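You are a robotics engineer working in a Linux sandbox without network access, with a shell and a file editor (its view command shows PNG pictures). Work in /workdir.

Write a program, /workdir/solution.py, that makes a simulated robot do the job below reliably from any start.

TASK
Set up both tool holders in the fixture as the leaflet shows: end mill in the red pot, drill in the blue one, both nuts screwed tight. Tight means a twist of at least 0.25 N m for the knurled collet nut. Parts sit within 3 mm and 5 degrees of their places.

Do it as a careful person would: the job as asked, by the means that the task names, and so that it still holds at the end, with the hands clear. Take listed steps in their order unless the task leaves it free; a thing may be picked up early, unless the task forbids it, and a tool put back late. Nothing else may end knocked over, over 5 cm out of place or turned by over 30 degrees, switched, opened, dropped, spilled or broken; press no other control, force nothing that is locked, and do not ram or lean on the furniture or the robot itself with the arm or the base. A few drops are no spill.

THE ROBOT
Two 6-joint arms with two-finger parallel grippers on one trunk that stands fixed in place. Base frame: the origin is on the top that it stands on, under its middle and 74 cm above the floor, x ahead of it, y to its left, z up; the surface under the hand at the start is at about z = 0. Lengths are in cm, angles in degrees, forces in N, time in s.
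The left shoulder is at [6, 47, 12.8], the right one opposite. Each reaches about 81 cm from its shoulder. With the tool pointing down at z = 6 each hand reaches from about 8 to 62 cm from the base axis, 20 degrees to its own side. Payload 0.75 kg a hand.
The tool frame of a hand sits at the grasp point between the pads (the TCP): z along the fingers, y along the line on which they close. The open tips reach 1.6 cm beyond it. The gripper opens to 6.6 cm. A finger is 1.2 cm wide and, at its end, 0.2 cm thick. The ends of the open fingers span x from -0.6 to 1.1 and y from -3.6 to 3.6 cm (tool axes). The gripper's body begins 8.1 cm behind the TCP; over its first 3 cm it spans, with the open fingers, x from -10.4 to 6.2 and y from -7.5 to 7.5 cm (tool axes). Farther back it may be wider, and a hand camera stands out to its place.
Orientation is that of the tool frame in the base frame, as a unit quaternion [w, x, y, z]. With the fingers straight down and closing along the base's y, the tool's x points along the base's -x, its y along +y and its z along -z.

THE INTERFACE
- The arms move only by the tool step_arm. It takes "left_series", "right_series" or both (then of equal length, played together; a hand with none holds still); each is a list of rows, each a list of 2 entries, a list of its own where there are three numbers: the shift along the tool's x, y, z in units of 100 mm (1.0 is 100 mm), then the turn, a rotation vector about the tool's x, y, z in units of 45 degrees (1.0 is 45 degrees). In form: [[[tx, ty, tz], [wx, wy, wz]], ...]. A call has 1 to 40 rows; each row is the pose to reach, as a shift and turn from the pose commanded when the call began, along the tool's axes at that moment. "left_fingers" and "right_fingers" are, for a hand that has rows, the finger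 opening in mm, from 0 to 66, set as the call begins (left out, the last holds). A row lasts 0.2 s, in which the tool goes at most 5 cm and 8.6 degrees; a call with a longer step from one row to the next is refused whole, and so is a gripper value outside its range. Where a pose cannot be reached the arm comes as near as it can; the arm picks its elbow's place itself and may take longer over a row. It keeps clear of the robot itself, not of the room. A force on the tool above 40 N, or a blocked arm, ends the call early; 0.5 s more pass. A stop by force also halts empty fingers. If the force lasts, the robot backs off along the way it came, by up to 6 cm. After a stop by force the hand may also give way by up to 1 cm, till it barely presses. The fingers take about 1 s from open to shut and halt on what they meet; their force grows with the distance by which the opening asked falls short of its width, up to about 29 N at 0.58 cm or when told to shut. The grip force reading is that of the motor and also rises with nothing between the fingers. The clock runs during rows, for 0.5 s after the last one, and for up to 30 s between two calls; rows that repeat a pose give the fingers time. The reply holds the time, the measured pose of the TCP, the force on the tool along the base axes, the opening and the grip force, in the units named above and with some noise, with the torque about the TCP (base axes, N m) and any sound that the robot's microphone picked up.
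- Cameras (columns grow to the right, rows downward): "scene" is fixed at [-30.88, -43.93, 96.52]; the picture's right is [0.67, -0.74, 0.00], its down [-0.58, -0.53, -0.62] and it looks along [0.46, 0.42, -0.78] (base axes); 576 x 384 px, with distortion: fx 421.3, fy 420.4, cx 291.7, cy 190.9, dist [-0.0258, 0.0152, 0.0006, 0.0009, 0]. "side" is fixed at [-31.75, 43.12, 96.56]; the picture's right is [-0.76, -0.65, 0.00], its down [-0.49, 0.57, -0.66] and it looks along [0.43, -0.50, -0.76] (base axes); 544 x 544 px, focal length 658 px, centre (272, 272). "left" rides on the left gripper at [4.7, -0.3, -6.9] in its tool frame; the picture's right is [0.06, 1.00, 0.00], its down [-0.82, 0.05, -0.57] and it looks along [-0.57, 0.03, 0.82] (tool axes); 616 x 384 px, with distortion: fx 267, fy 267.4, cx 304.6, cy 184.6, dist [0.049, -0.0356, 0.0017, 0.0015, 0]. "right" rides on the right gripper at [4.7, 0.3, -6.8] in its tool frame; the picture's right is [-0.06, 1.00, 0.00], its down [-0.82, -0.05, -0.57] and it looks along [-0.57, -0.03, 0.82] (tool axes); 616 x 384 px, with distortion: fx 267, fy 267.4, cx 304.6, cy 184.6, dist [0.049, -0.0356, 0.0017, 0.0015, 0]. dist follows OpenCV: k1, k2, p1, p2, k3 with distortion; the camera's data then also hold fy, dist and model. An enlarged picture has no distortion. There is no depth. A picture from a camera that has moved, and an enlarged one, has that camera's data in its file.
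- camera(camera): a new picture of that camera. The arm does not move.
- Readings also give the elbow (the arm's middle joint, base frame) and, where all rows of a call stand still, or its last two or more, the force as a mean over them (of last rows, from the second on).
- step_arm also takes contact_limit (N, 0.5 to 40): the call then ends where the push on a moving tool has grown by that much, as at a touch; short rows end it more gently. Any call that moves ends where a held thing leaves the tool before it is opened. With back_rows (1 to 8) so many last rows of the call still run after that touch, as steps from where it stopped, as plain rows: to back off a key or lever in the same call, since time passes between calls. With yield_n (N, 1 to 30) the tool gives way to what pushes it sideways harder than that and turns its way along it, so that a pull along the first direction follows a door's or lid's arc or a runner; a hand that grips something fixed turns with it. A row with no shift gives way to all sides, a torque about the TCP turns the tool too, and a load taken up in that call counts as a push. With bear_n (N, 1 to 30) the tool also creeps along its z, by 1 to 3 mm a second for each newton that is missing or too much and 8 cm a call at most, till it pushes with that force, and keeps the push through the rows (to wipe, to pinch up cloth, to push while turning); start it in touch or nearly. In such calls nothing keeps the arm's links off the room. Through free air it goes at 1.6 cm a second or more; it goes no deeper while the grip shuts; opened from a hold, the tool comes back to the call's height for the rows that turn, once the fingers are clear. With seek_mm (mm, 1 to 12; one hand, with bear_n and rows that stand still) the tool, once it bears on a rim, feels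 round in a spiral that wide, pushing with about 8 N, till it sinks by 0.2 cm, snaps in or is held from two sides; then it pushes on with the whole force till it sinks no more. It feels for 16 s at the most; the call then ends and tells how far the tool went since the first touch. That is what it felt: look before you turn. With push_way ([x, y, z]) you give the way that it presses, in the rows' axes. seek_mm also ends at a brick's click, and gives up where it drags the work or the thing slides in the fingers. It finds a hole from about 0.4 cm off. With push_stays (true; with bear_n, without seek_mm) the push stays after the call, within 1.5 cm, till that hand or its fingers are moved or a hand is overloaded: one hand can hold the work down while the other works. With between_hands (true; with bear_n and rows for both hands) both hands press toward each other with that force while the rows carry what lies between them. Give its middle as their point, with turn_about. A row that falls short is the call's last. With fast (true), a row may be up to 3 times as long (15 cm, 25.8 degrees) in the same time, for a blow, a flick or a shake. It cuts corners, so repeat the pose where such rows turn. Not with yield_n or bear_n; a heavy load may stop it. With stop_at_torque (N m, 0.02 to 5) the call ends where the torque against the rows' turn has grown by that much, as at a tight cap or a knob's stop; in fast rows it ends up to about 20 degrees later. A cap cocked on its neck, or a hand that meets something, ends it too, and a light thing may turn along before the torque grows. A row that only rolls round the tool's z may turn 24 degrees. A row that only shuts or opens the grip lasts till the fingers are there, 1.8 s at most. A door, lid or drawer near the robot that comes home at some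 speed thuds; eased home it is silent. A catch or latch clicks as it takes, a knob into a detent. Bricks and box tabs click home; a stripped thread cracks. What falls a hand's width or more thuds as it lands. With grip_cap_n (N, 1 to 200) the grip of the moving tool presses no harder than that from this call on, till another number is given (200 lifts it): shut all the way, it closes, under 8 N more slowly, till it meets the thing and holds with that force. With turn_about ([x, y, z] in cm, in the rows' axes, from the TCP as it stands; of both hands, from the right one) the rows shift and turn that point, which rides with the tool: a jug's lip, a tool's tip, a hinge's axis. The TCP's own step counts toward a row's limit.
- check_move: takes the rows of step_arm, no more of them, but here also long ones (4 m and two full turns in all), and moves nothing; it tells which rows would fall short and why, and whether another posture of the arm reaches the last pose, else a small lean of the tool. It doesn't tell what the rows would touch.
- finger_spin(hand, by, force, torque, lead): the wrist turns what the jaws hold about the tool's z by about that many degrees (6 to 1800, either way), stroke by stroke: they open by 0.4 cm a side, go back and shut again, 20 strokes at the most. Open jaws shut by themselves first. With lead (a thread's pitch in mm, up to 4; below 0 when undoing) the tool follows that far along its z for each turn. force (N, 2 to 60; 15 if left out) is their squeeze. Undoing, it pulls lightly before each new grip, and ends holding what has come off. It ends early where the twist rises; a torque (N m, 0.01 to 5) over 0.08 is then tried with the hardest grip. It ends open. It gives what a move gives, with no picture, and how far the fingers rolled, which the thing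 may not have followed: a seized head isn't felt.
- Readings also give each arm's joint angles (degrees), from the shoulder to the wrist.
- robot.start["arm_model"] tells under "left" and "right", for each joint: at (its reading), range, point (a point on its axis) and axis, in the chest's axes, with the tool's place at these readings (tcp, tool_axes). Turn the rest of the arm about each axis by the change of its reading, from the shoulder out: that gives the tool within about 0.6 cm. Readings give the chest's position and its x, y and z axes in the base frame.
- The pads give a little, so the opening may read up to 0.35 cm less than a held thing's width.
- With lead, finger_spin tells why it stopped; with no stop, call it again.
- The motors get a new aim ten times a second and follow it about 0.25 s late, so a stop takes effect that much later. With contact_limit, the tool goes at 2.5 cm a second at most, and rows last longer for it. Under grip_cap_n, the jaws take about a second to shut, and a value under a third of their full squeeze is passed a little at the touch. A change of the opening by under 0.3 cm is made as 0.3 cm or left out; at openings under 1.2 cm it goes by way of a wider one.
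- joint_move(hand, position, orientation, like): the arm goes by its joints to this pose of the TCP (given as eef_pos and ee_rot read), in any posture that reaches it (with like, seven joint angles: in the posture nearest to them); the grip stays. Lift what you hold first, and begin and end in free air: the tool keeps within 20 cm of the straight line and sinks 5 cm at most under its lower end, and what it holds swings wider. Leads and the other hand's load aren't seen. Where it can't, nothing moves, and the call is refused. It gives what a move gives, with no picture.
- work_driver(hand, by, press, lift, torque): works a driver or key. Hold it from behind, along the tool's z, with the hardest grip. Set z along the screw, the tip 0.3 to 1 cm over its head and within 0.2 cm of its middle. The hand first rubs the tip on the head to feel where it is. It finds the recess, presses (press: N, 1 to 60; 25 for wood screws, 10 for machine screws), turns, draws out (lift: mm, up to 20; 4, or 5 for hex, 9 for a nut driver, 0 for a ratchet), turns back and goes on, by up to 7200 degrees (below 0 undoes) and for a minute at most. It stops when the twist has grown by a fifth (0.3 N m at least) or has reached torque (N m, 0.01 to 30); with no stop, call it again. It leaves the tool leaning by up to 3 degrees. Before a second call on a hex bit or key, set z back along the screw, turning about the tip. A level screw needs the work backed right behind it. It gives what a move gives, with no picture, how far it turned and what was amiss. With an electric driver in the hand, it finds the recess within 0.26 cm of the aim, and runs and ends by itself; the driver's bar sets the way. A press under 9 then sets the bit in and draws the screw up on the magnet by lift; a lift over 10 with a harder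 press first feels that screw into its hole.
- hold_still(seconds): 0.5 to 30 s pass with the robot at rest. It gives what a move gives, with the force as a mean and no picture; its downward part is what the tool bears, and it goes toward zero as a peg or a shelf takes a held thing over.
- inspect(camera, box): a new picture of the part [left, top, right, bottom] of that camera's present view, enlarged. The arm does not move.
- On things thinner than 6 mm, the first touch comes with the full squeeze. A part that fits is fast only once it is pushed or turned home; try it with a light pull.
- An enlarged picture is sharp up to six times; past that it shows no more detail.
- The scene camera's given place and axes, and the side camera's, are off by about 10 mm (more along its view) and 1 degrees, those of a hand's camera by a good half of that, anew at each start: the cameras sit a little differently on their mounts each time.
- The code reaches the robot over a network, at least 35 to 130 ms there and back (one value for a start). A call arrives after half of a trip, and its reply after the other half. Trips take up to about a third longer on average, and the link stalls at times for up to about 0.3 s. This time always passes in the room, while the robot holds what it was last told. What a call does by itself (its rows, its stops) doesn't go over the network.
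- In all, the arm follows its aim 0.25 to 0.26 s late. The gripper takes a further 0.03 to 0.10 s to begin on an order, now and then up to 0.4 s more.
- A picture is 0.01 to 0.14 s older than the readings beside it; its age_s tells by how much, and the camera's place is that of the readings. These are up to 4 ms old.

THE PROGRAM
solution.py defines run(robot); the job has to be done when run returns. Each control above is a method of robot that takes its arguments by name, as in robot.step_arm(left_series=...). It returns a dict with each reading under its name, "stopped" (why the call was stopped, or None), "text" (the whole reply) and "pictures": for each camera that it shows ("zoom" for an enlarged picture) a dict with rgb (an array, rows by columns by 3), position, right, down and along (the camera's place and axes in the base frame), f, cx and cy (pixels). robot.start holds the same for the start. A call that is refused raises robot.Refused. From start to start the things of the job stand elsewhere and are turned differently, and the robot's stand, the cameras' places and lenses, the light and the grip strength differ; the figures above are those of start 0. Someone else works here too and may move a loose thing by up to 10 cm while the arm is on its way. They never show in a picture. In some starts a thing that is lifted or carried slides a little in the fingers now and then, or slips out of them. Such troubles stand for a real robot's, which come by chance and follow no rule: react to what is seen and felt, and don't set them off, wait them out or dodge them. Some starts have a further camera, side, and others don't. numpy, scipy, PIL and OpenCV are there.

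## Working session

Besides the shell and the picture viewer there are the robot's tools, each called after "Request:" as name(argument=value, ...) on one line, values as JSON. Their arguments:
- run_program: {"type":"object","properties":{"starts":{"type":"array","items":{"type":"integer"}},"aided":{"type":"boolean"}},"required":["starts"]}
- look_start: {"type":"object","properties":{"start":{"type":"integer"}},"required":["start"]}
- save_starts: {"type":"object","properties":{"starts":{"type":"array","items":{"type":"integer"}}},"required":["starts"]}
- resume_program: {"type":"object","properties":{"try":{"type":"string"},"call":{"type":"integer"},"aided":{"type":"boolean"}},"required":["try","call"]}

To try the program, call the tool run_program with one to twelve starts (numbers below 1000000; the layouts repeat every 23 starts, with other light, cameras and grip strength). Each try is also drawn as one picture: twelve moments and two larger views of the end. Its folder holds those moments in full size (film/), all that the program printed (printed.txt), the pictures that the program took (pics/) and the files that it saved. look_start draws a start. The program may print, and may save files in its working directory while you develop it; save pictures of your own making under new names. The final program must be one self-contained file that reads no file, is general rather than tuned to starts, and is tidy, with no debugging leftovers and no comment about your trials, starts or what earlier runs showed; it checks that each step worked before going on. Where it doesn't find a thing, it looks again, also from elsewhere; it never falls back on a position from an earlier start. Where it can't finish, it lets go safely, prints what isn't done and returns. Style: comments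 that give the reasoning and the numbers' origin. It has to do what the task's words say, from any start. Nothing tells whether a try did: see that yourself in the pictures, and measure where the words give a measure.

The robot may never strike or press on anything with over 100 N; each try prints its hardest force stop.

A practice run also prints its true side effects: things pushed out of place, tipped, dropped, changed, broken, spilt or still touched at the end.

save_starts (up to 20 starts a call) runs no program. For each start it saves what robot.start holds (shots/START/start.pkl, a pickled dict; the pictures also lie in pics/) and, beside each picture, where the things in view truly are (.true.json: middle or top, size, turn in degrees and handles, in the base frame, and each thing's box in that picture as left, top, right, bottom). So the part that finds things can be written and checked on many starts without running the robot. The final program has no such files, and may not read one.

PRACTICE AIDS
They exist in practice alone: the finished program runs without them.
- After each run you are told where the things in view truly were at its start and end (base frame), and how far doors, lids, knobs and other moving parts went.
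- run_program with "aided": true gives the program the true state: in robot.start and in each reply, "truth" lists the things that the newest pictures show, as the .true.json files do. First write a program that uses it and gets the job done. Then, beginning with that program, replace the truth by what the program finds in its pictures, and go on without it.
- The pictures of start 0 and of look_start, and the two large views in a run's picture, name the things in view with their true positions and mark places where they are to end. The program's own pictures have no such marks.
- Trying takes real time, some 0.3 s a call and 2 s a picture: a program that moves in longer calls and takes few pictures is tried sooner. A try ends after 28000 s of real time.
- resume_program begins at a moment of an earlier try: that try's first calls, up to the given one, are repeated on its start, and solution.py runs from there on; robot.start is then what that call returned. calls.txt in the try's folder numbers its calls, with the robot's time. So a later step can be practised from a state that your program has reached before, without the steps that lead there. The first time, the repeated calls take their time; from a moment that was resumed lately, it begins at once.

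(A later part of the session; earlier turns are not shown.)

```bash
cd /workdir; cat src/20_solids* src/25_shapes*
```

```text
# ---------------------------------------------------------------------------------------------
# Solids. One description serves to predict pictures, to fit edges and to keep clear.
# ---------------------------------------------------------------------------------------------

# How each surface looks next to the table top, which cancels a camera's gain and colour cast:
# mean and spread of log(red/green), log(blue/green) and log brightness, less the table's.
PAINTS = {
    'table': ((0.00, 0.00, -0.05), (0.04, 0.03, 0.28)),
    'steel': ((0.24, 0.09, 0.30), (0.05, 0.04, 0.45)),
    'mirror': ((0.22, 0.05, -0.05), (0.10, 0.07, 0.35)),  # upright steel, showing what is below
    'black': ((0.24, 0.11, -0.75), (0.06, 0.05, 0.38)),
    'cream': ((0.31, -0.05, 0.35), (0.03, 0.03, 0.35)),
    'red': ((1.05, -0.02, -0.55), (0.35, 0.08, 0.38)),
    'blue': ((-0.20, 0.55, -0.50), (0.26, 0.20, 0.35)),
    'gold': ((0.42, -0.72, -0.45), (0.10, 0.30, 0.55)),
    'violet': ((0.30, 0.20, -0.60), (0.06, 0.07, 0.42)),
    # The last three may show any colour in places: the leaflet has pictures of the parts on it.
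    'paper': ((0.27, 0.06, 0.40), (0.03, 0.03, 0.35)),
    'bore': ((0.26, 0.07, -0.50), (0.06, 0.10, 0.60)),
    'other': ((0.22, 0.08, -0.20), (0.15, 0.15, 0.80)),
}
PAINT = {name: i for i, name in enumerate(PAINTS)}


def line_points(a, b, step):
    """Rows of point and direction along a straight edge."""
    count = int(np.clip(np.linalg.norm(b - a) / step, 1, 30))
    along = (np.arange(count)[:, None] + 0.5) / count
    return np.c_[a + along * (b - a), np.tile(unit(b - a), (count, 1))]


class Hull:
    """The convex hull of some corners."""
    cone = (0, 0, 1e3, 0)

    def __init__(self, paint, corners):
        self.paint = paint
        self.corners = np.array(corners, float)
        self.planes = np.unique(ConvexHull(self.corners).equations.round(6), axis=0)

    def creases(self, step):
        on = np.abs(self.corners @ self.planes[:, :3].T + self.planes[:, 3]) < 1e-3
        return [line_points(self.corners[i], self.corners[j], step)
                for i in range(len(on)) for j in range(i) if (on[i] & on[j]).sum() > 1]

    def limbs(self, eye, step):
        return []


def block(paint, xs, ys, zs):
    return Hull(paint, grid(xs, ys, zs))


class Drum:
    """An upright cone or cylinder from (z, radius) low to high, perhaps cut off by a plane."""

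    def __init__(self, paint, low, high, x=0.0, y=0.0, cut=None, rims=(True, True)):
        self.paint, self.ends, self.rims = paint, (low, high), rims
        slope = (high[1] - low[1]) / (high[0] - low[0])
        self.cone = (x, y, low[1] - slope * low[0], slope)
        self.planes = np.array([(0, 0, -1, low[0]), (0, 0, 1, -high[0])] + ([cut] if cut else []))
        self.corners = np.vstack([grid((x - r, x + r), (y - r, y + r), (z,)) for z, r in self.ends])

    def rim(self, end, angles):
        z, r = self.ends[end]
        c, s = np.cos(angles), np.sin(angles)
        return np.c_[self.cone[0] + r * c, self.cone[1] + r * s, 0 * c + z, -s, c, 0 * c]

    def uncut(self, rows):
        return rows[(rows[:, :3] @ self.planes[:, :3].T + self.planes[:, 3] < 1e-6).all(1)]

    def creases(self, step):
        counts = [max(int(2 * np.pi * r / step), 8) for z, r in self.ends]
        rows = [self.uncut(self.rim(end, np.arange(n) * 2 * np.pi / n))
                for end, n in enumerate(counts) if self.rims[end]]
        if len(self.planes) > 2 and rows:
            cut = self.planes[2]
            angles = heading(cut) + np.arccos(-cut[3] / self.ends[0][1]) * np.array([1, -1])
            (a, b), (c, d) = self.rim(0, angles)[:, :3], self.rim(1, angles)[:, :3]
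            rows += [line_points(*ends, step / 2) for ends in ((a, b), (c, d), (a, c), (b, d))]
        return rows

    def limbs(self, eye, step):
        """The two lines where rays from the eye graze the mantle."""
        x, y, radius, slope = self.cone
        off = eye - (x, y, 0)
        cosine = (radius + slope * eye[2]) / (np.hypot(off[0], off[1]) + 1e-9)
        if abs(cosine) >= 1 or self.ends[1][0] - self.ends[0][0] < step / 2:
            return []
        angles = heading(off) + np.arccos(cosine) * np.array([1, -1])
        return [self.uncut(line_points(a[:3], b[:3], step))
                for a, b in zip(self.rim(0, angles), self.rim(1, angles))]


def lathe(paint, profile, **more):
    """Drums along a profile of (z, radius) corners."""
    return [Drum(paint, a, b, rims=(i == 0 or profile[i - 1][0] == a[0], True), **more)
            for i, (a, b) in enumerate(zip(profile, profile[1:])) if b[0] > a[0]]


def mouth(paint, z, radius, **more):
    """The opening of a bore, which for the eye is a disc on the face."""
    return Drum(paint, (z - 0.004, radius), (z + 0.004, radius), rims=(False, True), **more)


def sphere_points(count):
    i = np.arange(count) + 0.5
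    z, angle = 1 - 2 * i / count, i * np.pi * (3 - 5 ** 0.5)
    return np.c_[np.sqrt(1 - z * z) * np.cos(angle), np.sqrt(1 - z * z) * np.sin(angle), z]


def some(points, count):
    return points[RNG.permutation(len(points))[:count]]


BEARINGS = sphere_points(160)  # 16 degrees apart: a solid looks much the same within that.


class Solid:
    """A union of convex pieces; step is the spacing of the points along its edges."""

    def __init__(self, pieces, step=0.5):
        self.pieces, self.step = pieces, step
        sides = max(len(p.planes) for p in pieces)
        planes = np.array([np.resize(p.planes, (sides, 4)) for p in pieces])
        self.normals = planes[..., :3].transpose(1, 2, 0)
        self.offsets = planes[..., 3].T[:, None]
        self.cones = np.array([p.cone for p in pieces], float).T
        self.paints = np.array([PAINT[p.paint] for p in pieces])
        corners = np.vstack([p.corners for p in pieces])
        self.low, self.high = corners.min(0), corners.max(0)
        self.middle = (self.low + self.high) / 2
        self.radius = np.linalg.norm(self.high - self.middle)

    def gap(self, points):
        """Distance from the surface, below 0 inside; it errs on the small side off corners.
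        Beyond 7 cm (an arm's thickness and its margin), the distance from the bounding box will do."""
        gaps = np.linalg.norm(points - np.clip(points, self.low, self.high), axis=-1)
        near = gaps < 7
        P = points[near]
        x, y, radius, slope = self.cones
        mantle = np.hypot(P[:, :1] - x, P[:, 1:2] - y) - radius - slope * P[:, 2:]
        faces = (P @ self.normals + self.offsets).max(0)
        exact = np.maximum(faces, mantle / np.hypot(1, slope)).min(1)
        gaps[near] = np.where(gaps[near] > 0, np.maximum(exact, gaps[near]), exact)
        return gaps

    def cast(self, eye, rays, shrink=0.0):
        """Distance to the first hit along each unit ray (inf for none), and the paint there."""
        depth, paint = np.full(len(rays), np.inf), np.zeros(len(rays), int)
        off = self.middle - eye
        near = off @ off - np.maximum(rays @ off, 0) ** 2 < self.radius ** 2
        D = rays[near]
        rate = D @ self.normals + 1e-12
        t = -((eye @ self.normals)[:, None] + self.offsets + shrink) / rate
        enter = np.where(rate < 0, t, -np.inf).max(0)
        leave = np.where(rate > 0, t, np.inf).min(0)
        x, y, radius, slope = self.cones
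        x, y, radius = eye[0] - x, eye[1] - y, radius + slope * eye[2] - shrink
        widen = slope * D[:, 2:]
        a = D[:, :1] ** 2 + D[:, 1:2] ** 2 - widen ** 2 + 1e-12
        b = x * D[:, :1] + y * D[:, 1:2] - radius * widen
        square = b * b - a * (x * x + y * y - radius ** 2)
        root = np.sqrt(np.maximum(square, 0))
        enter = np.maximum(enter, np.where((a > 0) | (widen > 0), (-b - root) / a, -np.inf))
        leave = np.minimum(leave, np.where((a > 0) | (widen < 0), (-b + root) / a, np.inf))
        enter[(enter >= leave) | (leave < 0)] = np.inf
        depth[near], paint[near] = enter.min(1), self.paints[enter.argmin(1)]
        return depth, paint

    @cached_property
    def creases(self):
        return np.vstack([rows for p in self.pieces for rows in p.creases(self.step)])

    def hides(self, eye, points):
        reach = np.linalg.norm(points - eye, axis=1)
        return self.cast(eye, unit(points - eye), shrink=0.012)[0] < reach

    def outline(self, eye):
        """Rows of point and direction on the edges that are seen from the eye."""
        limbs = [rows for p in self.pieces for rows in p.limbs(eye, self.step)]
        rows = np.vstack([self.creases] + limbs)
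        return rows[~self.hides(eye, rows[:, :3])]

    @cached_property
    def glimpses(self):
        """From each bearing: 64 surface points, their paints, 64 edge rows and the area shown."""
        out = []
        for bearing in BEARINGS:
            eye = self.middle + bearing * max(20, 3 * self.radius)
            side = unit(np.cross(bearing, Z if abs(bearing[2]) < 0.99 else X))
            axes = np.array([side, np.cross(bearing, side)])
            spread = (grid(*zip(self.low, self.high)) - self.middle) @ axes.T
            size = spread.max(0) * 1.1
            rays = unit(self.middle + (grid(*[np.linspace(-1, 1, 24)] * 2) * size) @ axes - eye)
            depth, paint = self.cast(eye, rays)
            hit = np.flatnonzero(depth < np.inf)
            pick = np.resize(RNG.permutation(hit), 64)
            edges = self.outline(eye)
            out.append((eye + rays[pick] * depth[pick, None], paint[pick],
                        edges[np.resize(RNG.permutation(len(edges)), 64)],
                        size.prod() * len(hit)))
        points, paints, edges, area = map(np.array, zip(*out))
        return points, paints, edges, area / area.mean()

    @cached_property
    def skin(self):
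        """Some 250 points all over the surface."""
        return np.vstack([some(self.creases[:, :3], 90), self.glimpses[0][:, 0]])


class Thing:
    """A solid at a pose in the world. berth is the extra room that the arms must leave it."""

    def __init__(self, solid, T=np.eye(4), berth=0.0):
        self.solid, self.T, self.berth = solid, T, berth

    @property
    def middle(self):
        return place(self.T, self.solid.middle)

    def gap(self, points):
        return self.solid.gap(place(inverse(self.T), points))

    def cast(self, eye, rays):
        back = inverse(self.T)
        return self.solid.cast(place(back, eye), rotate(back, rays))

    def hides(self, eye, points):
        back = inverse(self.T)
        return self.solid.hides(place(back, eye), place(back, points))
# ---------------------------------------------------------------------------------------------
# The things of the job. Sizes were measured by fitting these solids to close-up pictures.
# A turned part has its z along its axis, with z = 0 at the end that goes down.
# ---------------------------------------------------------------------------------------------

POT_X = {'red': -4.5, 'blue': 4.5}


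def make_fixture():
    """A plate with a label, and two pots, each with a coloured band and two keys along x."""
    pieces = [block('black', (-9.98, 9.98), (-5.5, 5.5), (0.34, 1.47)),
              block('paper', (-3.23, 3.23), (-5.07, -3.73), (1.466, 1.474))]
    for colour, x in POT_X.items():
        pieces += [Drum('mirror', (1.47, 3.1), (5.45, 3.1), x),
                   Drum(colour, (5.45, 3.1), (8.25, 3.1), x, rims=(False, True)),
                   Drum('steel', (8.25, 3.1), (8.95, 3.1), x, rims=(False, True)),
                   mouth('bore', 8.95, 1.6, x=x)]
        pieces += [block('black', (x + s * 1.8, x + s * 2.85), (-0.71, 0.71), (8.95, 9.9))
                   for s in (1, -1)]
    return Solid(pieces, 0.6)


def make_holder():
    """Pull stud, 7:24 taper, grooved flange with two slots along x, and threaded nose."""
    pieces = lathe('black', [(0, 0.22), (0.33, 0.55), (0.55, 0.55), (0.75, 0.35), (1.86, 0.35),
                             (1.86, 0.74), (2.4, 0.74)])
    pieces += [Drum('steel', (2.4, 0.88), (7.23, 1.6)),
               Drum('black', (7.23, 1.6), (9.21, 1.6), rims=(False, False))]
    for cut in ((0, 1, 0, 0.8), (0, -1, 0, 0.8)):
        pieces += [Drum('black', (7.23, 2.3), (8.0, 2.3), cut=cut),
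                   Drum('black', (8.0, 1.95), (8.71, 1.95), cut=cut, rims=(False, False)),
                   Drum('black', (8.71, 2.3), (9.21, 2.3), cut=cut)]
    pieces += lathe('steel', [(9.21, 1.6), (11.45, 1.6), (12.9, 1.58)])
    return Solid(pieces + [mouth('bore', 12.9, 1.28)], 0.3)


def make_collet(colour, hole):
    """An 8 degree cone, a coloured band and a chamfered face."""
    return Solid([Drum('mirror', (0, 0.95), (2.24, 1.26), rims=(True, False)),
                  Drum(colour, (2.24, 1.265), (3.16, 1.265)),
                  Drum('steel', (3.16, 1.26), (3.4, 1.0), rims=(False, True)),
                  mouth('bore', 3.4, hole + 0.12), mouth('bore', 0, hole)], 0.15)


def make_cutter(paint, radius, length):
    """A plain shank and coated flutes, whose notched end has no clean rim."""
    return Solid([Drum('mirror', (0, radius), (4.3, radius)),
                  Drum(paint, (4.3, radius), (length, radius), rims=(False, False))], 0.06)


def make_nut():
    return Solid(lathe('black', [(0, 2.06), (1.93, 2.06), (2.4, 1.8)])
                 + [mouth('bore', 2.4, 0.956), mouth('bore', 0, 1.6)], 0.2)


def make_stand():
    pieces = [block('cream', (-4.52, 4.52), (-8.54, 8.54), (0.2, 1.17))]
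    for y in (4.22, -4.22):
        pieces += [Drum('cream', (1.17, 2.3), (8.62, 2.3), y=y), mouth('bore', 8.62, 1.64, y=y)]
    return Solid(pieces, 0.6)


def make_board():
    return Solid([block('cream', (-6.76, 6.76), (-9.51, 9.51), (0.3, 2.05))], 0.6)


def make_leaflet():
    """A card that faces -y and leans on a prop."""
    def sheet(*ends):
        return Hull('paper', [(x, y + d, z) for x in (-21.1, 21.1) for y, z in ends for d in (0, 0.2)])

    return Solid([sheet((-9.3, 0), (5.4, 26.6)), sheet((10.8, 0), (0.5, 17.4))], 1.5)


FIXTURE, HOLDER, NUT = make_fixture(), make_holder(), make_nut()
STAND, BOARD, LEAFLET = make_stand(), make_board(), make_leaflet()
COLLETS = {'red': make_collet('red', 0.6), 'blue': make_collet('blue', 0.4)}
CUTTERS = {'red': make_cutter('violet', 0.6, 8.3), 'blue': make_cutter('gold', 0.4, 8.2)}

# Where the board holds each kind of part. Its two ends look alike, so both are listed.
BOARD_PLACES = {'collet': grid((-3.5, 3.5), (-6.2, 6.2), (0.8,)), 'nut': grid((-3.5, 3.5), (0,), (2.08,)),
                'cutter': grid((-3.5, 3.5), (-6.8, 6.8), (0.8,))}

TABLE = Thing(Solid([block('table', (-22, 58), (-65, 58), (-5, 0))]))
# What is fixed round the robot, as seen by the fixed cameras and rounded outward: the two walls
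# and the lamp on the left one, the mast between the arms, and the arms' own feet. The robot
# refuses to come within about a centimetre of its own parts.
ROOM = [Thing(Solid([block('other', (-60, 70), (56.5, 70), (0, 100))])),
        Thing(Solid([block('other', (56.5, 70), (-100, 70), (0, 100))])),
        Thing(Solid([block('other', (-14, 0), (50, 58), (40, 100))])),
        Thing(Solid([block('other', (-20, -1), (-9, 9), (58, 78))])),
        Thing(Solid([Drum('other', (0, 4.7), (5, 4.7)), Drum('other', (5, 4.2), (11, 3.2))]), berth=0.4),
        Thing(Solid([Hull('other', np.vstack([grid((-3.2, 1.8), (-2.3, 2.3), (9,)),
                                              grid((-19, -13), (-3, 3), (57,))]))]), berth=0.9)]
ROOM += [Thing(solid, pose((6, y, 0)), berth) for y in (47, -47) for solid, berth in (
    (Solid([Drum('other', (0, 10.3), (1, 10.3)), block('other', (-21, -6), (-5.5, 5.5), (0, 5.5))]), 0.0),
    (Solid([Drum('other', (1, 6.5), (10, 6.5))]), 1.0))]


def finger_corners(back):
    """Cross-section of the +y finger, that far behind its tip, for a shut gripper."""
    return grid((-0.1 - 0.364 * back, 0.9 + 0.196 * back), (0.101 * back, 0.169 + 0.445 * back), (1.6 - back,))


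def make_fingers(opening):
    corners = np.vstack([finger_corners(0), finger_corners(8)]) + (0, opening / 2, 0)
    flare = grid((-1, 2.3), (0.6, 5.5), (-3.6, -6)) + (0, opening / 2, 0)
    return Solid([Hull('black', c * (1, s, 1)) for s in (1, -1) for c in (corners, flare)])


class FingerEdges:
    """The finger edges that the hand's camera sees sharply, for finding where the camera sits."""
    middle = np.zeros(3)

    def __init__(self, opening):
        tip = finger_corners(0)
        lines = [(tip[0], tip[2]), (tip[0], finger_corners(5)[0]), (tip[3], finger_corners(2.5)[3])]
        self.rows = np.vstack([line_points(*((np.array(ends) + (0, opening / 2, 0)) * (1, s, 1)), 0.15)
                               for ends in lines for s in (1, -1)])

    def outline(self, eye):
        return self.rows
```

```bash
cd /workdir; cat src/30_vision*
```

```text
# ---------------------------------------------------------------------------------------------
# Seeing: colours say roughly where a solid is, edges say exactly where.
# ---------------------------------------------------------------------------------------------

def colour_features(rgb):
    """log(red/green), log(blue/green) and log brightness, at half size to calm the grain."""
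    log = np.log(cv2.pyrDown(rgb.astype(np.float32)) + 4)
    return np.dstack([log[..., 0] - log[..., 1], log[..., 2] - log[..., 1], log.mean(-1)])


def table_colour(features, otherwise):
    """Features of the green table top, if a twentieth of the picture shows it."""
    green = (features[..., 0] < -0.14) & (features[..., 1] < 0.1) & (features[..., 2] > 3.6)
    return np.median(features[green], 0) if green.mean() > 0.05 else otherwise


class View:
    """A picture from a hand's camera, made free of distortion."""

    def __init__(self, picture, arm):
        self.arm, self.q, self.opening, self.load = arm, arm.q, arm.opening, arm.load
        self.f, self.centre = picture['f'], np.array([picture['cx'], picture['cy']])
        self.rgb = np.ascontiguousarray(picture['rgb'])
        if picture.get('dist') is not None:
            lens, ideal = [np.array([[self.f, 0, self.centre[0]], [0, fy, self.centre[1]], [0, 0, 1]])
                           for fy in (picture['fy'], self.f)]
            self.rgb = cv2.undistort(self.rgb, lens, np.array(picture['dist'], float), None, ideal)
        self.smooth = cv2.GaussianBlur(self.rgb.astype(np.float32), (0, 0), 0.8)
        self.size = np.array(self.rgb.shape[1::-1])
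        # An edge has to stand well clear of this camera's grain (grey levels per pixel).
        slope = np.linalg.norm(self.smooth[:, 2:] - self.smooth[:, :-2], axis=2) / 2
        self.faint = max(2.0, 3 * np.median(slope))
        self.place()

    def place(self):
        """Take the camera's pose from the arm's present calibration."""
        self.tool = self.arm.tool_at(self.q, self.load)
        self.T = self.tool @ self.arm.mount
        self.eye = self.T[:3, 3]

    def project(self, points):
        """Pixels of points given in the camera's frame."""
        return self.f * points[..., :2] / np.maximum(points[..., 2:], 1e-3) + self.centre

    def cells(self, points):
        """Row and column of points in the half-size maps, and which lie in the picture."""
        uv = self.project(points)
        inside = ((uv > 3) & (uv < self.size - 4)).all(-1)
        cell = (np.where(inside[..., None], uv, 0) / 2 + 0.5).astype(int)
        return cell[..., 1], cell[..., 0], inside

    @cached_property
    def rays(self):
        vu = grid(np.arange(0, self.size[1], 2), np.arange(0, self.size[0], 2))
        return unit(np.c_[(vu[:, ::-1] - self.centre) / self.f, np.ones(len(vu))])

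    def as_map(self, values):
        return values.reshape((self.size[::-1] + 1) // 2)

    @cached_property
    def cover(self):
        """Distance to the hand's own fingers in each cell, their outline widened by 4 px."""
        mount = self.arm.mount
        depth = make_fingers(self.opening).cast(mount[:3, 3], rotate(mount, self.rays))[0]
        return cv2.erode(self.as_map(np.minimum(depth, 1e3)).astype(np.float32), np.ones((5, 5)))

    def shows(self, points):
        """Which points (camera frame) are in the picture and not behind a finger."""
        row, column, inside = self.cells(points)
        return inside & (np.linalg.norm(points, axis=-1) < self.cover[row, column])

    @cached_property
    def likeness(self):
        """Log likelihood of each paint in each cell; a twentieth of the cells may be anything."""
        features = colour_features(self.rgb)
        features -= table_colour(features, self.arm.table_colour)
        maps = np.array([np.exp(-0.5 * (((features - mean) / spread) ** 2).sum(-1)) / np.prod(spread)
                         for mean, spread in PAINTS.values()])
        return np.log(maps + 0.05 * maps[PAINT['other']] + 0.05).astype(np.float32)

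    def expect(self, known):
        """Work out how much better each paint explains each cell than the known things do."""
        rays = rotate(self.T, self.rays)
        depth, paint = np.full(len(rays), 1e3), np.full(len(rays), PAINT['other'])
        for thing in known:
            hit, colour = thing.cast(self.eye, rays)
            paint = np.where(hit < depth, colour, paint)
            depth = np.minimum(hit, depth)
        paint = np.where(self.cover < self.as_map(depth), PAINT['black'], self.as_map(paint))
        # A cell is explained by what is expected within one cell of it, or, 3 less well, by
        # anything at all.
        anything = self.likeness.max(0)
        explained = anything - 3
        for index in np.unique(paint):
            near = cv2.dilate((paint == index).astype(np.uint8), np.ones((3, 3))) > 0
            like = self.likeness[index] if index < PAINT['paper'] else anything - 0.7
            explained = np.where(near, np.maximum(explained, like), explained)
        self.evidence = np.clip(self.likeness - explained, -3, 3) / 3
        # A mirror may show any colour, so no colour tells much against it.
        self.evidence[PAINT['mirror']].clip(-0.3, None, out=self.evidence[PAINT['mirror']])
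        self.depth = np.minimum(self.as_map(depth) + 0.2, self.cover)

    @cached_property
    def edge_distance(self):
        """For 8 edge directions, the distance in px from each cell to the nearest such edge."""
        gx, gy = (cv2.Sobel(self.smooth, cv2.CV_32F, *order) / 8 for order in ((1, 0), (0, 1)))
        channel = (gx * gx + gy * gy).argmax(-1)[..., None]
        gx, gy = (np.take_along_axis(g, channel, -1)[..., 0] for g in (gx, gy))
        edge = cv2.Canny((gx * 40).astype(np.int16), (gy * 40).astype(np.int16),
                         25 * self.faint, 50 * self.faint, L2gradient=True) > 0
        sector = np.arctan2(gx, -gy) / np.pi * 8
        masks = [~(edge & (np.abs(wrap(sector - k, 8)) < 0.85)) for k in range(8)]
        return np.array([cv2.distanceTransform(mask.astype(np.uint8), cv2.DIST_L2, 3)
                         for mask in masks]).clip(0, 30).astype(np.float16)

    def glimpse(self, solid, local):
        """For poses in the camera's frame: the colour evidence at the solid's 64 points, which
        of these show, their paints, its 64 edge rows, and the area that it turns to the camera."""
        bearing = ((inverse(local)[:, :3, 3] - solid.middle) @ BEARINGS.T).argmax(1)
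        points, paints, edges, area = (part[bearing] for part in solid.glimpses)
        points = place(local, points)
        row, column, seen = self.cells(points)
        seen &= np.linalg.norm(points, axis=-1) < self.depth[row, column]
        return self.evidence[paints, row, column] * seen, seen, paints, edges, area

    def rate(self, solid, poses, reach=None):
        """How well the solid fits here at each pose, from -1 to 1: by colour, and by edges
        within reach px if that is given. What is hidden or out of the picture counts 0."""
        local = inverse(self.T) @ poses
        evidence, _, _, edges, area = self.glimpse(solid, local)
        score = evidence.mean(1) * area
        if reach is None:
            return score
        points = place(local, edges[..., :3])
        row, column, seen = self.cells(points)
        seen &= np.linalg.norm(points, axis=-1) < self.depth[row, column] + 0.2
        uv = self.project(points)
        along = self.project(points + 0.01 * rotate(local, edges[..., 3:])) - uv
        sector = np.round(heading(along) / np.pi * 8).astype(int) % 8
        uv = np.where(seen[..., None], uv + 0.5, 0).astype(int)
        near = 1 - np.minimum(self.edge_distance[sector, uv[..., 1], uv[..., 0]] / reach, 1)
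        return (score + 2 * ((near - 0.25) * seen).mean(1)) / 2

    def witness(self, solid, T):
        """The best rating within 6 mm of T across the line of sight, and the pose that has it.
        Far from the fixture, an arm's calibration may be off by that much."""
        shifts = grid(*[np.linspace(-0.6, 0.6, 9)] * 2, (0,))
        poses = pose(rotate(self.T, shifts)) @ T
        scores = self.rate(solid, poses, 3) - 0.1 * np.linalg.norm(shifts, axis=1)
        return scores.max(), poses[scores.argmax()]

    @cached_property
    def texture(self):
        """The direction of the brightness slope, as a doubled angle so that its sign is lost."""
        shade = np.log(self.smooth.mean(-1) + 10)
        gx, gy = (cv2.Sobel(shade, cv2.CV_32F, *order) / 8 for order in ((1, 0), (0, 1)))
        return np.dstack([gx * gx - gy * gy, 2 * gx * gy]) / (gx * gx + gy * gy + 0.02 ** 2)[..., None]

    def repeats(self, earlier, thing):
        """Whether a held thing shows just where it did in an earlier view. In any light, its
        texture then matches 1.5 to 3 times as well as when the one picture is shifted by 4 px."""
        shown = self.as_map(thing.cast(self.eye, rotate(self.T, self.rays))[0]) < self.cover - 0.5
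        mask = cv2.resize(shown.astype(np.float32), tuple(self.size), interpolation=cv2.INTER_NEAREST)
        now, then = (view.texture * mask[..., None] for view in (self, earlier))
        matches = np.array([(now * np.roll(then, shift, 0)).sum() for shift in (0, 1, -1, 2, -2, 4, -4, 8, -8)])
        return matches.argmax() == 0 and matches[0] > 1.3 * matches[5:].max()

    def edge_offsets(self, uv, normals, reach):
        """Distance along each normal to the likeliest edge within reach px, nan for none."""
        steps = np.arange(-reach - 1, reach + 1.01, 0.5)
        lines = uv[:, None] + normals[:, None] * steps[:, None]
        aside = normals[:, None, ::-1] * (1.5, -1.5)
        profile = sum(cv2.remap(self.smooth, (lines + k * aside).astype(np.float32), None,
                                cv2.INTER_LINEAR, borderMode=cv2.BORDER_REPLICATE)
                      for k in (-1, 0, 1)) / 3
        slope = np.linalg.norm(profile[:, 2:] - profile[:, :-2], axis=2)
        before, here, after = slope[:, :-2], slope[:, 1:-1], slope[:, 2:]
        peak = (here >= before) & (here > after) & (here > self.faint)
        merit = peak * np.minimum(here, 20) * np.exp(-0.5 * (steps[2:-2] / (0.6 * reach)) ** 2)
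        best = np.arange(len(uv)), merit.argmax(1)
        bend = np.minimum(before + after - 2 * here, -1e-6)[best]
        offset = steps[2:-2][best[1]] + 0.25 * (before - after)[best] / bend
        return np.where(merit[best] > 0, offset, np.nan)

    def edge_errors(self, solid, T, others, reach):
        """For the solid's visible edge points: px to the picture's edges, and how these change
        with a twist of the solid about its middle, along the world's axes."""
        rows = solid.outline(place(inverse(T), self.eye))
        world = place(T, rows[:, :3])
        local = place(inverse(self.T), world)
        seen = self.shows(local) if others is not None else self.cells(local)[2]
        for thing in others or ():
            seen[seen] = ~thing.hides(self.eye, world[seen])
        if not seen.any():
            return np.zeros(0), np.zeros((0, 6))
        world, local = world[seen], local[seen]
        uv = self.project(local)
        along = unit(self.project(local + 0.01 * rotate(inverse(self.T) @ T, rows[seen, 3:])) - uv)
        normals = along[:, ::-1] * (1, -1)
        slope = np.c_[normals, -(normals * local[:, :2]).sum(1) / local[:, 2]] * self.f / local[:, 2:]
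        slope = rotate(self.T, slope)
        lever = world - place(T, solid.middle)
        return self.edge_offsets(uv, normals, reach), np.c_[slope, np.cross(lever, slope)]


def nudged(solid, T, x):
    """The pose T after the twists x about the solid's middle, along the world's axes."""
    middle = pose(place(T, solid.middle))
    return middle @ twist(x) @ inverse(middle) @ T


def rate(solid, poses, views, reach=None):
    return sum(view.rate(solid, poses, reach) for view in views)


def agreement(solid, poses, views, mark):
    """The mean evidence for the paint mark (or for all) where the solid would show it, at a pose
    for each view. Near views count for far more, as small patches blur from afar."""
    evidence, seen, paints = np.array(
        [view.glimpse(solid, inverse(view.T) @ T[None])[:3] for view, T in zip(views, poses)]).swapaxes(0, 1)
    distances = np.linalg.norm([view.eye for view in views] - place(poses, solid.middle), axis=1)
    marked = seen * (30 / np.maximum(distances, 15)[:, None, None]) ** 4
    if mark is not None:
        marked *= paints == PAINT[mark]
    return (evidence * marked).sum() / (marked.sum() + 1)


def freedom(solid, T, frame, sizes):
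    """A spread for the solid at T, from the sizes of its twists about another frame's axes."""
    axes = frame[:3, :3]
    lever = place(T, solid.middle) - frame[:3, 3]
    return np.block([[axes, np.cross(axes.T, lever).T], [np.zeros((3, 3)), axes]]) * sizes


def polish(solid, poses, views, spread):
    """The best pose near the given ones, by random trials that close in on it round by round."""
    for reach, scale, keep in ((10, 1, 12), (7, 0.5, 8), (5, 0.25, 5), (4, 0.12, 3), (3, 0.06, 1)):
        parents = poses[RNG.integers(len(poses), size=400)]
        steps = RNG.normal(size=(400, 6)) @ spread.T * scale
        poses = np.concatenate([poses, nudged(solid, parents, steps)])
        scores = rate(solid, poses, views, reach)
        poses = poses[np.argsort(-scores)[:keep]]
    return poses[0], scores.max()


class Fit:
    """A solid's pose fitted to edges. The columns of spread are twists that it may be off by.

    support is the share of its visible edge points that lie within a pixel of a picture's edge,
    count their number, and weight the inverse covariance of the twist that the edges give."""

    def __init__(self, solid, guess, views, others, spread, reaches=(5, 4, 3, 2, 2)):
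        prior = np.linalg.inv(spread @ spread.T)
        self.T, moved = guess, np.zeros(6)
        for reach in reaches:
            errors, slopes = map(np.concatenate, zip(
                *[view.edge_errors(solid, self.T, others, reach) for view in views]))
            found = np.isfinite(errors)
            errors, slopes, step = errors[found], slopes[found], np.zeros(6)
            for _ in range(4):
                # Cauchy weights, as some matches are wrong. Neighbours err alike, so one point
                # is trusted to 1 px only, though it is found to about a quarter of that.
                trust = 1 / (1 + ((errors - slopes @ step) / (0.25 * reach)) ** 2)
                self.weight = slopes.T @ (trust[:, None] * slopes)
                step = np.linalg.solve(self.weight + prior, slopes.T @ (trust * errors) - prior @ moved)
            self.T, moved = nudged(solid, self.T, step), moved + step
        self.count = len(found)
        self.support = (np.abs(errors - slopes @ step) < 1).sum() / max(self.count, 1)


def resting(solid, heights, tilts=(0,), yaws=1):
    """Poses with the solid's middle over the origin at these heights, leaning by these degrees."""
    height, tilt, yaw = grid(heights, tilts, np.arange(yaws) * 2 * np.pi / yaws).T
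    return pose(np.outer(height, Z)) @ spin(Z, yaw) @ spin(Y, tilt * DEG) @ pose(-solid.middle)


def search(solid, rests, spots, views, spread, count=3):
    """The best few poses for a solid, trying each rest at each spot (x, y).

    Spots where the pictures show nothing new in the solid's colours are passed over."""
    paints = np.unique(solid.paints[solid.paints != PAINT['other']])
    heights = place(rests, solid.middle)[:, 2].round(1)
    novelty = [cv2.blur(view.evidence[paints].max(0), (3, 3)) for view in views]
    poses = []
    for height in np.unique(heights):
        points, hope = np.c_[spots, np.full(len(spots), height)], 0
        for view, novel in zip(views, novelty):
            local = place(inverse(view.T), points)
            row, column, seen = view.cells(local)
            seen &= np.linalg.norm(local, axis=1) < view.depth[row, column] + solid.radius / 3
            hope = hope + novel[row, column] * seen
        best = np.argsort(-hope)[:min((hope > 0).sum(), 4000 // (heights == height).sum())]
        poses.append((pose(points[best] * (1, 1, 0))[:, None] @ rests[heights == height]).reshape(-1, 4, 4))
    poses = np.concatenate(poses)
    if not len(poses):
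        return []
    scores, middles, found = rate(solid, poses, views), place(poses, solid.middle), []
    while len(found) < count and len(poses):
        near = np.linalg.norm(middles - middles[scores.argmax()], axis=1) < 0.4 * solid.radius
        T, score = polish(solid, poses[near][np.argsort(-scores[near])[:8]], views, spread)
        found.append((score, T))
        poses, scores, middles = poses[~near], scores[~near], middles[~near]
    return [T for _, T in sorted(found, key=lambda item: -item[0])]
```

```bash
cd /workdir; cat src/40_arm*
```

```text
# ---------------------------------------------------------------------------------------------
# The arms. Lengths, ranges and joint order are those of robot.start["arm_model"].
# Joints: waist, shoulder, elbow, forearm roll, wrist pitch, wrist roll.
# ---------------------------------------------------------------------------------------------

UPPER_ARM, FOREARM, HAND = np.array([5.955, 0, 30]), 30.0, 20.0
JOINT_AXES = (2, 1, 1, 2, 1, 2)
LINKS = pose([(0, 0, 0), (0, 0, 0), UPPER_ARM, (0, 0, FOREARM), (0, 0, 0), (0, 0, 0)])
# The ranges, less 4 degrees so that an aim may lead the joint. The elbow, straight at 11
# degrees, is kept bent.
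LOWEST = np.array([-171, -100, 24, -171, -101, -171]) * DEG
HIGHEST = np.array([171, 66, 174, 171, 122, 171]) * DEG
WIDE_OPEN = 6.6


def link_frames(q):
    """The frames of the six links and of the tool, seen from the shoulder."""
    frames, T = [], np.eye(4)
    for j, axis in enumerate(JOINT_AXES):
        a, b = (axis + 1) % 3, (axis + 2) % 3
        link = np.tile(LINKS[j], q.shape[:-1] + (1, 1))
        link[..., a, a] = link[..., b, b] = np.cos(q[..., j])
        link[..., b, a] = np.sin(q[..., j])
        link[..., a, b] = -link[..., b, a]
        T = T @ link
        frames.append(T)
    return np.stack(frames + [T @ pose(HAND * Z)], -3)


def joint_angles(T):
    """Joints for tool poses seen from the shoulder, elbow up and wrist bent down; nan if too far."""
    wrist = T[..., :3, 3] - HAND * T[..., :3, 2]
    out, far = np.hypot(wrist[..., 0], wrist[..., 1]), np.linalg.norm(wrist, axis=-1)
    length, bend = np.linalg.norm(UPPER_ARM), np.arctan2(UPPER_ARM[0], UPPER_ARM[2])
    cosine = (far ** 2 + length ** 2 - FOREARM ** 2) / (2 * far * length)
    upper = np.arctan2(out, wrist[..., 2]) - np.arccos(np.clip(cosine, -1, 1))
    fore = np.arctan2(out - length * np.sin(upper), wrist[..., 2] - length * np.cos(upper))
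    M = inverse(spin(Z, heading(wrist)) @ spin(Y, fore)) @ T
    q = np.stack([heading(wrist), upper - bend, fore - upper + bend, heading(M[..., :2, 2]),
                  np.arccos(np.clip(M[..., 2, 2], -1, 1)), np.arctan2(M[..., 2, 1], -M[..., 2, 0])], -1)
    return np.where(np.abs(cosine)[..., None] < 1, q, np.nan)


def jacobian(frames):
    """Twist of the tool (shift of the TCP, turn) per radian of each joint, one joint a row."""
    axes = np.stack([frames[..., j, :3, axis] for j, axis in enumerate(JOINT_AXES)], -2)
    return np.concatenate([np.cross(axes, frames[..., 6:, :3, 3] - frames[..., :6, :3, 3]), axes], -1)


def gravity_torques(q, load):
    """N m on each joint. Link masses (kg) are rough; the calibration scales what they cause."""
    frames = link_frames(q)
    axes, torques = jacobian(frames)[..., 3:], 0
    for link, middle, mass in ((1, (3, 0, 21), 0.8), (2, (0, 0, 16), 0.75), (5, (-1, 0, 10), 0.8),
                               (5, (0, 0, HAND), load)):
        lever = place(frames[..., link, :, :], middle)[..., None, :] - frames[..., :6, :3, 3]
        arm = (np.cross(Z, lever) * axes).sum(-1) * (np.arange(6) <= link)
        torques = torques + 0.098 * np.asarray(mass)[..., None] * arm
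    return torques


def told_camera(picture):
    axes = np.array([picture[axis] for axis in ('right', 'down', 'along')]).T
    return pose(picture['position'], Rotation.from_matrix(axes).as_rotvec())


def balls(points, radius):
    points = np.asarray(points, float).reshape(-1, 3)
    return np.c_[points, np.full(len(points), radius)]


@lru_cache(maxsize=32)
def body_balls(opening):
    """Balls (x, y, z, radius) that cover the upper arm, the forearm and the hand, by frame."""
    upper = np.vstack([balls(grid((0,), (0,), (14, 18, 22, 26)), 2.2),
                       balls(grid((0, 3, 6), (-1.8, 1.8), (30,)), 2.2)])
    fore = balls(grid((0,), (0,), np.linspace(2, 30, 8)), 4)
    fingers = []
    for back in (0, 0.4, 0.8, 1.3, 1.9, 2.6, 3.4, 4.3, 5.3, 6.4, 7.5, 8.7):
        low, high = finger_corners(back)[[0, 3]]
        counts = np.ceil((high - low)[:2] / (0.5 + 0.15 * back)).astype(int) + 1
        section = grid(*map(np.linspace, low[:2], high[:2], counts), low[2:])
        fingers.append(section[((section == low) | (section == high))[:, :2].any(1)])
    fingers = np.vstack(fingers) + (0, opening / 2, 0)
    # The body is the box that the robot's description gives; then the wrist motor and the camera.
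    body = grid(np.linspace(-9.2, 5, 9), np.linspace(-6.3, 6.3, 8), (-9.3, -11.5))
    hand = [balls([fingers, fingers * (1, -1, 1)], 0), balls(body, 1.2),
            balls(grid((-4, 0), (-2, 2), (-15, -19)), 4), balls(grid((5.4,), (-1, 1), (-7.9,)), 2.3)]
    return {1: upper, 2: fore, 6: np.vstack(hand)}


class Arm:
    """One arm: what it reads, where it truly is, and how to make it go where it should.

    q always means joint readings. The readings are off by degrees, so true poses come from a
    model with joint offsets, give under load, and shifts of the foot and of the camera, which is
    fitted anew whenever the hand's camera sees the fixture."""

    # Expected sizes of the model's terms: offsets, give per N m, foot twist, camera twist.
    SPREAD = np.r_[[4 * DEG] * 6, np.array([0.01, 0.15, 0.2, 1, 1, 0.01]) * DEG,
                   [0.8] * 3, [0.7 * DEG] * 3, [0.04] * 3, [0.2 * DEG] * 3]

    def __init__(self, robot, side):
        self.robot, self.side = robot, side
        self.sign = 1 if side == 'left' else -1
        self.shoulder = pose((6, 47 * self.sign, 12.8))
        self.terms, self.sightings, self.load = np.zeros(24), [], 0.0
        self.read(robot.start)
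        self.lose_aim()
        picture = robot.start['pictures'][side]
        self.told_mount = inverse(self.nominal(self.q)) @ told_camera(picture)
        self.seat = self.mount = self.told_mount
        self.table_colour = table_colour(colour_features(picture['rgb']), np.array([-0.27, -0.09, 4.4]))
        self.first_view = View(picture, self)

    def nominal(self, q):
        return self.shoulder @ link_frames(q)[..., 6, :, :]

    def read(self, reply):
        """Take the readings. Joints and tool pose are both rounded, so they are averaged."""
        self.reply = reply
        q = np.delete(reply[self.side + '_joint angles'], 2) * DEG
        q *= np.where([1, 0, 0, 1, 0, 1], -self.sign, 1)
        frames = self.shoulder @ link_frames(q)
        turn = Rotation.from_quat(np.roll(reply[self.side + '_ee_rot'], -1))
        miss = np.r_[reply[self.side + '_eef_pos'] - frames[6, :3, 3],
                     (turn * Rotation.from_matrix(frames[6, :3, :3]).inv()).as_rotvec()]
        scale = 0.03 * DEG / np.r_[[0.01] * 3, [0.04 * DEG] * 3]
        J = jacobian(frames) * scale
        self.q = q + np.linalg.solve(J @ J.T + np.eye(6), J @ (miss * scale))
        self.opening = reply[self.side + '_grip_width']
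        self.squeeze = reply[self.side + '_grasp_force']

    # -- where the arm truly is ---------------------------------------------------------------

    def frames_at(self, q, load, terms=None):
        terms = self.terms if terms is None else terms
        true = q + terms[..., :6] + terms[..., 6:12] * gravity_torques(q, load)
        return (self.shoulder @ twist(terms[..., 12:18]))[..., None, :, :] @ link_frames(true)

    def tool_at(self, q, load):
        return self.frames_at(q, load)[..., 6, :, :]

    @property
    def tool(self):
        return self.tool_at(self.q, self.load)

    def solve(self, T):
        """The readings at which the tool truly is at T; nan where it cannot get there."""
        true = joint_angles(inverse(self.shoulder @ twist(self.terms[12:18])) @ T)
        q = true - self.terms[:6]
        for _ in range(2):
            q = true - self.terms[:6] - self.terms[6:12] * gravity_torques(q, self.load)
        # A nearly straight wrist would make the two roll joints whirl, so that is ruled out too.
        good = ((q > LOWEST) & (q < HIGHEST)).all(-1) & (q[..., 4] > 14 * DEG)
        return np.where(good[..., None], q, np.nan)

    def look(self, box=None):
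        if box is None:
            reply = self.robot.camera(camera=self.side)
        else:
            reply = self.robot.inspect(camera=self.side, box=box)
        picture = reply['pictures'][self.side if box is None else 'zoom']
        # The joints creep a little at rest; the picture's own data say where they are now.
        self.q = joint_angles(inverse(self.shoulder) @ told_camera(picture) @ inverse(self.told_mount))
        return View(picture, self)

    def find_mount(self, view):
        """Find where the camera sits on the hand, from the fingers in its picture."""
        edges, best = FingerEdges(view.opening), None
        # The mount is off by up to 1.5 cm, or 50 px, so the fit begins from the best of many shifts.
        shifts = grid(*[np.linspace(-1.6, 1.6, 17)] * 3)
        local = place(inverse(self.mount) @ pose(shifts), edges.rows[::3, :3])
        uv = view.project(local)
        along = view.project(local + 0.01 * rotate(inverse(self.mount), edges.rows[::3, 3:])) - uv
        u, v = np.moveaxis(np.clip(uv + 0.5, 0, view.size - 1).astype(int), -1, 0)
        distance = view.edge_distance[np.round(heading(along) / np.pi * 8).astype(int) % 8, v, u]
        for shift in shifts[np.argsort(np.minimum(distance, 8).mean(1, dtype=float))[:6]]:
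            fit = Fit(edges, view.tool @ pose(shift), [view], None,
                      np.diag([0.5] * 3 + [0.4 * DEG] * 3), reaches=(8, 5, 3, 2, 2))
            best = fit if best is None or fit.support > best.support else best
        if best.support > 0.7:
            self.seat = self.mount = inverse(best.T) @ view.T
            view.place()
        return best.support > 0.7

    def misfits(self, terms, stands):
        """For rows of model terms and fixture poses: the sightings' errors, in standard deviations.

        The model misses by about 0.5 mm and 0.15 degrees, but alike at like postures; so the
        newest sighting is trusted most, and the model is exact where the hand is now."""
        q, load, seen, covariance = map(np.array, zip(*self.sightings))
        apart = np.minimum(np.abs(q - q[-1]).max(1) / (20 * DEG), 1)
        apart[:-1] = np.maximum(apart[:-1], 0.4)
        miss = (0.1 + apart)[:, None] * np.r_[[0.05] * 3, [0.15 * DEG] * 3]
        whiten = np.linalg.inv(np.linalg.cholesky(covariance + miss[..., None] ** 2 * np.eye(6)))
        cameras = self.frames_at(q, load, terms)[..., 6, :, :] @ self.seat @ twist(terms[..., 18:])
        errors = (whiten @ untwist(inverse(cameras) @ stands @ inverse(seen))[..., None])[..., 0]
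        # A sighting that is over 5 deviations off is probably wrong, and counts for less.
        return (errors / np.sqrt(1 + (errors[0] ** 2).sum(1) / 25)[:, None]).reshape(len(terms), -1)

    def add_sighting(self, view, fit):
        """Note the fixture's pose in the camera's frame, with the covariance of a twist there."""
        lever = place(inverse(view.T), place(fit.T, FIXTURE.middle))
        R = view.T[:3, :3].T
        A = np.block([[R, np.cross(lever, R.T).T], [np.zeros((3, 3)), R]])
        covariance = A @ np.linalg.inv(fit.weight + np.eye(6) * 1e-2) @ A.T
        self.sightings.append((view.q, view.load, inverse(view.T) @ fit.T, covariance))

    # -- moving -------------------------------------------------------------------------------

    def lead(self, q, way):
        """How far the aims must lead the joints to drag them to q, each going its way (+1, -1).

        Measured with small steps: the soft servos sag with the torque on them, and friction,
        which grows with that torque, holds a joint till the aim is some tenths of a degree away."""
        torque = gravity_torques(q, self.load)
        sag = torque * (0, 0.2, 0.08, 0.4, 0.3, 0)
        band = np.array([0.16, 0.52, 0.1, 0.12, 0.19, 0.21]) + np.abs(torque) * (0, 0.09, 0.1, 0.09, 0, 0)
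        return (way * band - sag) * DEG

    def lose_aim(self):
        """After a stop the robot's own aim is unknown; begin again from the likeliest."""
        self.way, self.moves = np.zeros(6), 0
        self.aim = self.q + self.lead(self.q, self.way)

    def send(self, aims, opening=None, **options):
        """Play joint aims as rows. True unless the robot stopped early."""
        for first in range(0, len(aims), 40):
            chunk = aims[first:first + 40]
            steps = untwist(inverse(self.nominal(self.aim)) @ self.nominal(chunk))
            rows = (steps / np.repeat([10, 45 * DEG], 3)).reshape(-1, 2, 3).tolist()
            options[self.side + '_series'] = rows
            if opening is not None:
                options[self.side + '_fingers'] = float(np.clip(opening, 0, WIDE_OPEN) * 10)
            self.read(self.robot.step_arm(**options))
            if self.reply['stopped'] or 'out of reach' in self.reply['text']:
                self.lose_aim()
                return False
            self.aim = chunk[-1]
        return True

    def follow(self, path, speed=20.0, free=True, turning=None, **options):
        """Go through the joint waypoints at up to speed cm/s and turning degrees/s. Rows count from
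        the robot's own aim, which is never told: after a free move, the readings correct it."""
        path, aims, moved = np.vstack([self.q, path]), [self.aim], np.zeros(6, bool)
        # In fine work, a joint that goes on as it last went keeps the lead that it has now.
        onward = self.way * (not free)
        extra = self.aim - self.q - self.lead(self.q, self.way)
        for a, b in zip(path, path[1:]):
            moving = np.abs(b - a) > 0.02 * DEG
            self.way, moved = np.where(moving, np.sign(b - a), self.way), moved | moving
            leg = np.linspace(a, b, 2 + int(np.abs(b - a).max() / (2 * DEG)))
            aims += list(np.where(moved, leg + self.lead(leg, self.way) + extra * (self.way == onward), self.aim))
        aims = np.array(aims)
        poses = self.nominal(aims)
        steps = untwist(inverse(poses[:-1]) @ poses[1:])
        # A row lasts 0.2 s and may turn 8.6 degrees; slow moves turn more slowly too.
        turning = turning or min(37.5, 7.5 + 2.5 * speed)
        cost = np.maximum(np.linalg.norm(steps[:, :3], axis=1) / (0.2 * speed),
                          np.linalg.norm(steps[:, 3:], axis=1) / (0.2 * turning * DEG))
        cost = np.r_[0, np.cumsum(cost + 1e-9)]
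        # Easing in and out keeps the soft arm and what hangs in the fingers from swinging.
        count = int(np.ceil(cost[-1])) + 2
        pace = np.minimum(np.minimum(np.arange(count), np.arange(count)[::-1]) + 1, 3) / 3
        times = np.r_[np.cumsum(pace) / pace.sum(), 1] * cost[-1]
        done = self.send(np.array([np.interp(times, cost, joint) for joint in aims.T]).T, **options)
        if done and free:
            self.moves += 1
            self.aim = self.aim - moved * (path[-1] - self.q) / min(self.moves + 0.1, 3)
        return done

    def line(self, goal, start=None):
        """Joint waypoints along which the tool goes straight to the goal; nan where it cannot."""
        start = self.tool if start is None else start
        step = untwist(inverse(start) @ goal)
        count = 1 + int(max(np.linalg.norm(step[:3]) / 1.0, np.linalg.norm(step[3:]) / (4 * DEG)))
        return self.solve(start @ twist(np.linspace(0, 1, count + 1)[1:, None] * step))

    def slack(self, way):
        """How far the aims have to go, each its way, before the joints begin to follow."""
        return np.maximum(way * (self.q + self.lead(self.q, way) - self.aim), 0.1 * DEG) * (way * self.way < way ** 2)

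    def nudge(self, by):
        """Move the joints a little. The slack is only roughly known, so each nudge takes up half."""
        before, way = self.q, np.sign(by)
        done = self.send(np.tile(self.aim + by + way * self.slack(way) / 2, (2, 1)))
        self.way = np.where(way == 0, self.way, way * (way * (self.q - before) > 0.04 * DEG))
        return done

    def settle(self, point, target, tolerance, upward=0.4):
        """Bring a point that rides with the tool to the target. Returns the miss that is left.

        A joint that is moved lands about 0.06 degrees off, and farther if it has slack to take up;
        so the set of joints is chosen that leaves the least miss with that counted in. A miss in
        height counts by the factor upward, and a degree of tilt counts as 0.7 mm."""
        weights = np.array([1, 1, upward, 4, 4, 4])
        for _ in range(10):
            frames = self.frames_at(self.q, self.load)
            miss = np.r_[target - place(frames[6], point), 0, 0, 0] * weights
            if not tolerance < np.linalg.norm(miss) < 1.0:
                break
            frames[6] = frames[6] @ pose(point)
            options = []
            for chosen in list(product((0, 1), repeat=6))[1:]:
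                J = jacobian(frames) * np.outer(chosen, weights)
                by = np.linalg.solve(J @ J.T + np.eye(6), J @ miss)
                scatter = 0.06 * DEG + 0.2 * self.slack(np.sign(by))
                options.append((((by @ J - miss) ** 2).sum() + ((J * scatter[:, None]) ** 2).sum(), by))
            if not self.nudge(min(options, key=lambda option: option[0])[1]):
                break
        return np.linalg.norm((target - place(self.tool, point)) * weights[:3])

    def carry(self, mass):
        """With another load, the joints no longer stand at the edge of their slack."""
        self.load, self.way = mass, np.zeros(6)

    def fingers(self, opening, force=200):
        """Open to that many cm, or shut (0) with at most that many N."""
        return self.send(np.array([self.aim]), opening, grip_cap_n=force)

    def roll(self, angle, step=20 * DEG, wait=0, **options):
        """Turn the last joint alone, clockwise from behind, by at most step in each row. The first
        rows wait for the fingers. Returns the twist in N m that the hand then holds against."""
        turns = np.linspace(0, angle, 1 + int(np.ceil(abs(angle) / step)))
        self.way[5] = np.sign(angle)
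        self.send(self.aim + np.outer(np.pad(turns, (wait, 2), 'edge'), np.eye(6)[5]), **options)
        return -self.tool[:3, 2] @ self.reply[self.side + '_moment']

    def clearance(self, qs, things, opening=None, carried=None):
        """The least gap between arm and things at each of the postures qs.

        carried are more balls, in the tool's frame. The upper arm stands on the arm's own foot."""
        frames = self.frames_at(qs, self.load)
        body = dict(body_balls(round(self.opening if opening is None else opening, 1)))
        if carried is not None:
            body[6] = np.vstack([body[6], carried])
        points = np.concatenate([place(frames[:, link], b[:, :3]) for link, b in body.items()], 1)
        radii = np.concatenate([b[:, 3] for b in body.values()])
        gaps = points[..., 2] - radii
        # The robot refuses to bring a hand within about 6 cm of its own upper arm's axis.
        hand = place(inverse(frames[:, 1]) @ frames[:, 6], body[6][:, :3])
        own = np.linalg.norm(hand - np.clip(hand[..., 2:], 0, 30) * Z, axis=-1) - body[6][:, 3] - 6
        gaps[:, 0] = np.minimum(gaps[:, 0], own.min(1))
        for thing in things:
            gaps = np.minimum(gaps, thing.gap(points.reshape(-1, 3)).reshape(len(qs), -1) - radii - thing.berth)
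        return gaps.min(1)


def calibrate(arms, fixture, free):
    """Fit the arms' models to their sightings, and with free also the fixture's place."""
    spread = np.r_[np.tile(Arm.SPREAD, len(arms)), np.array([10, 10, 1]) * (1 if free else 1e-6)]
    x = np.r_[np.concatenate([arm.terms for arm in arms]), 0, 0, 0] / spread
    trials = 1e-4 * np.vstack([0 * x, np.eye(len(x))])[:, None]

    def unpack(x):
        values = x * spread
        stand = fixture.T @ pose(values[..., -3:] * (1, 1, 0), values[..., -3:] * Z)
        return np.split(values[..., :-3], len(arms), -1), stand

    for _ in range(4):
        terms, stands = unpack(x + trials)
        errors = np.hstack([arm.misfits(own, stands) for arm, own in zip(arms, terms)])
        J = (errors[1:] - errors[0]) / 1e-4
        x = x - np.linalg.solve(J @ J.T + np.eye(len(x)), J @ errors[0] + x)
    terms, fixture.T = unpack(x)
    for arm, own in zip(arms, terms):
        arm.terms, arm.mount = own, arm.seat @ twist(own[18:])
```

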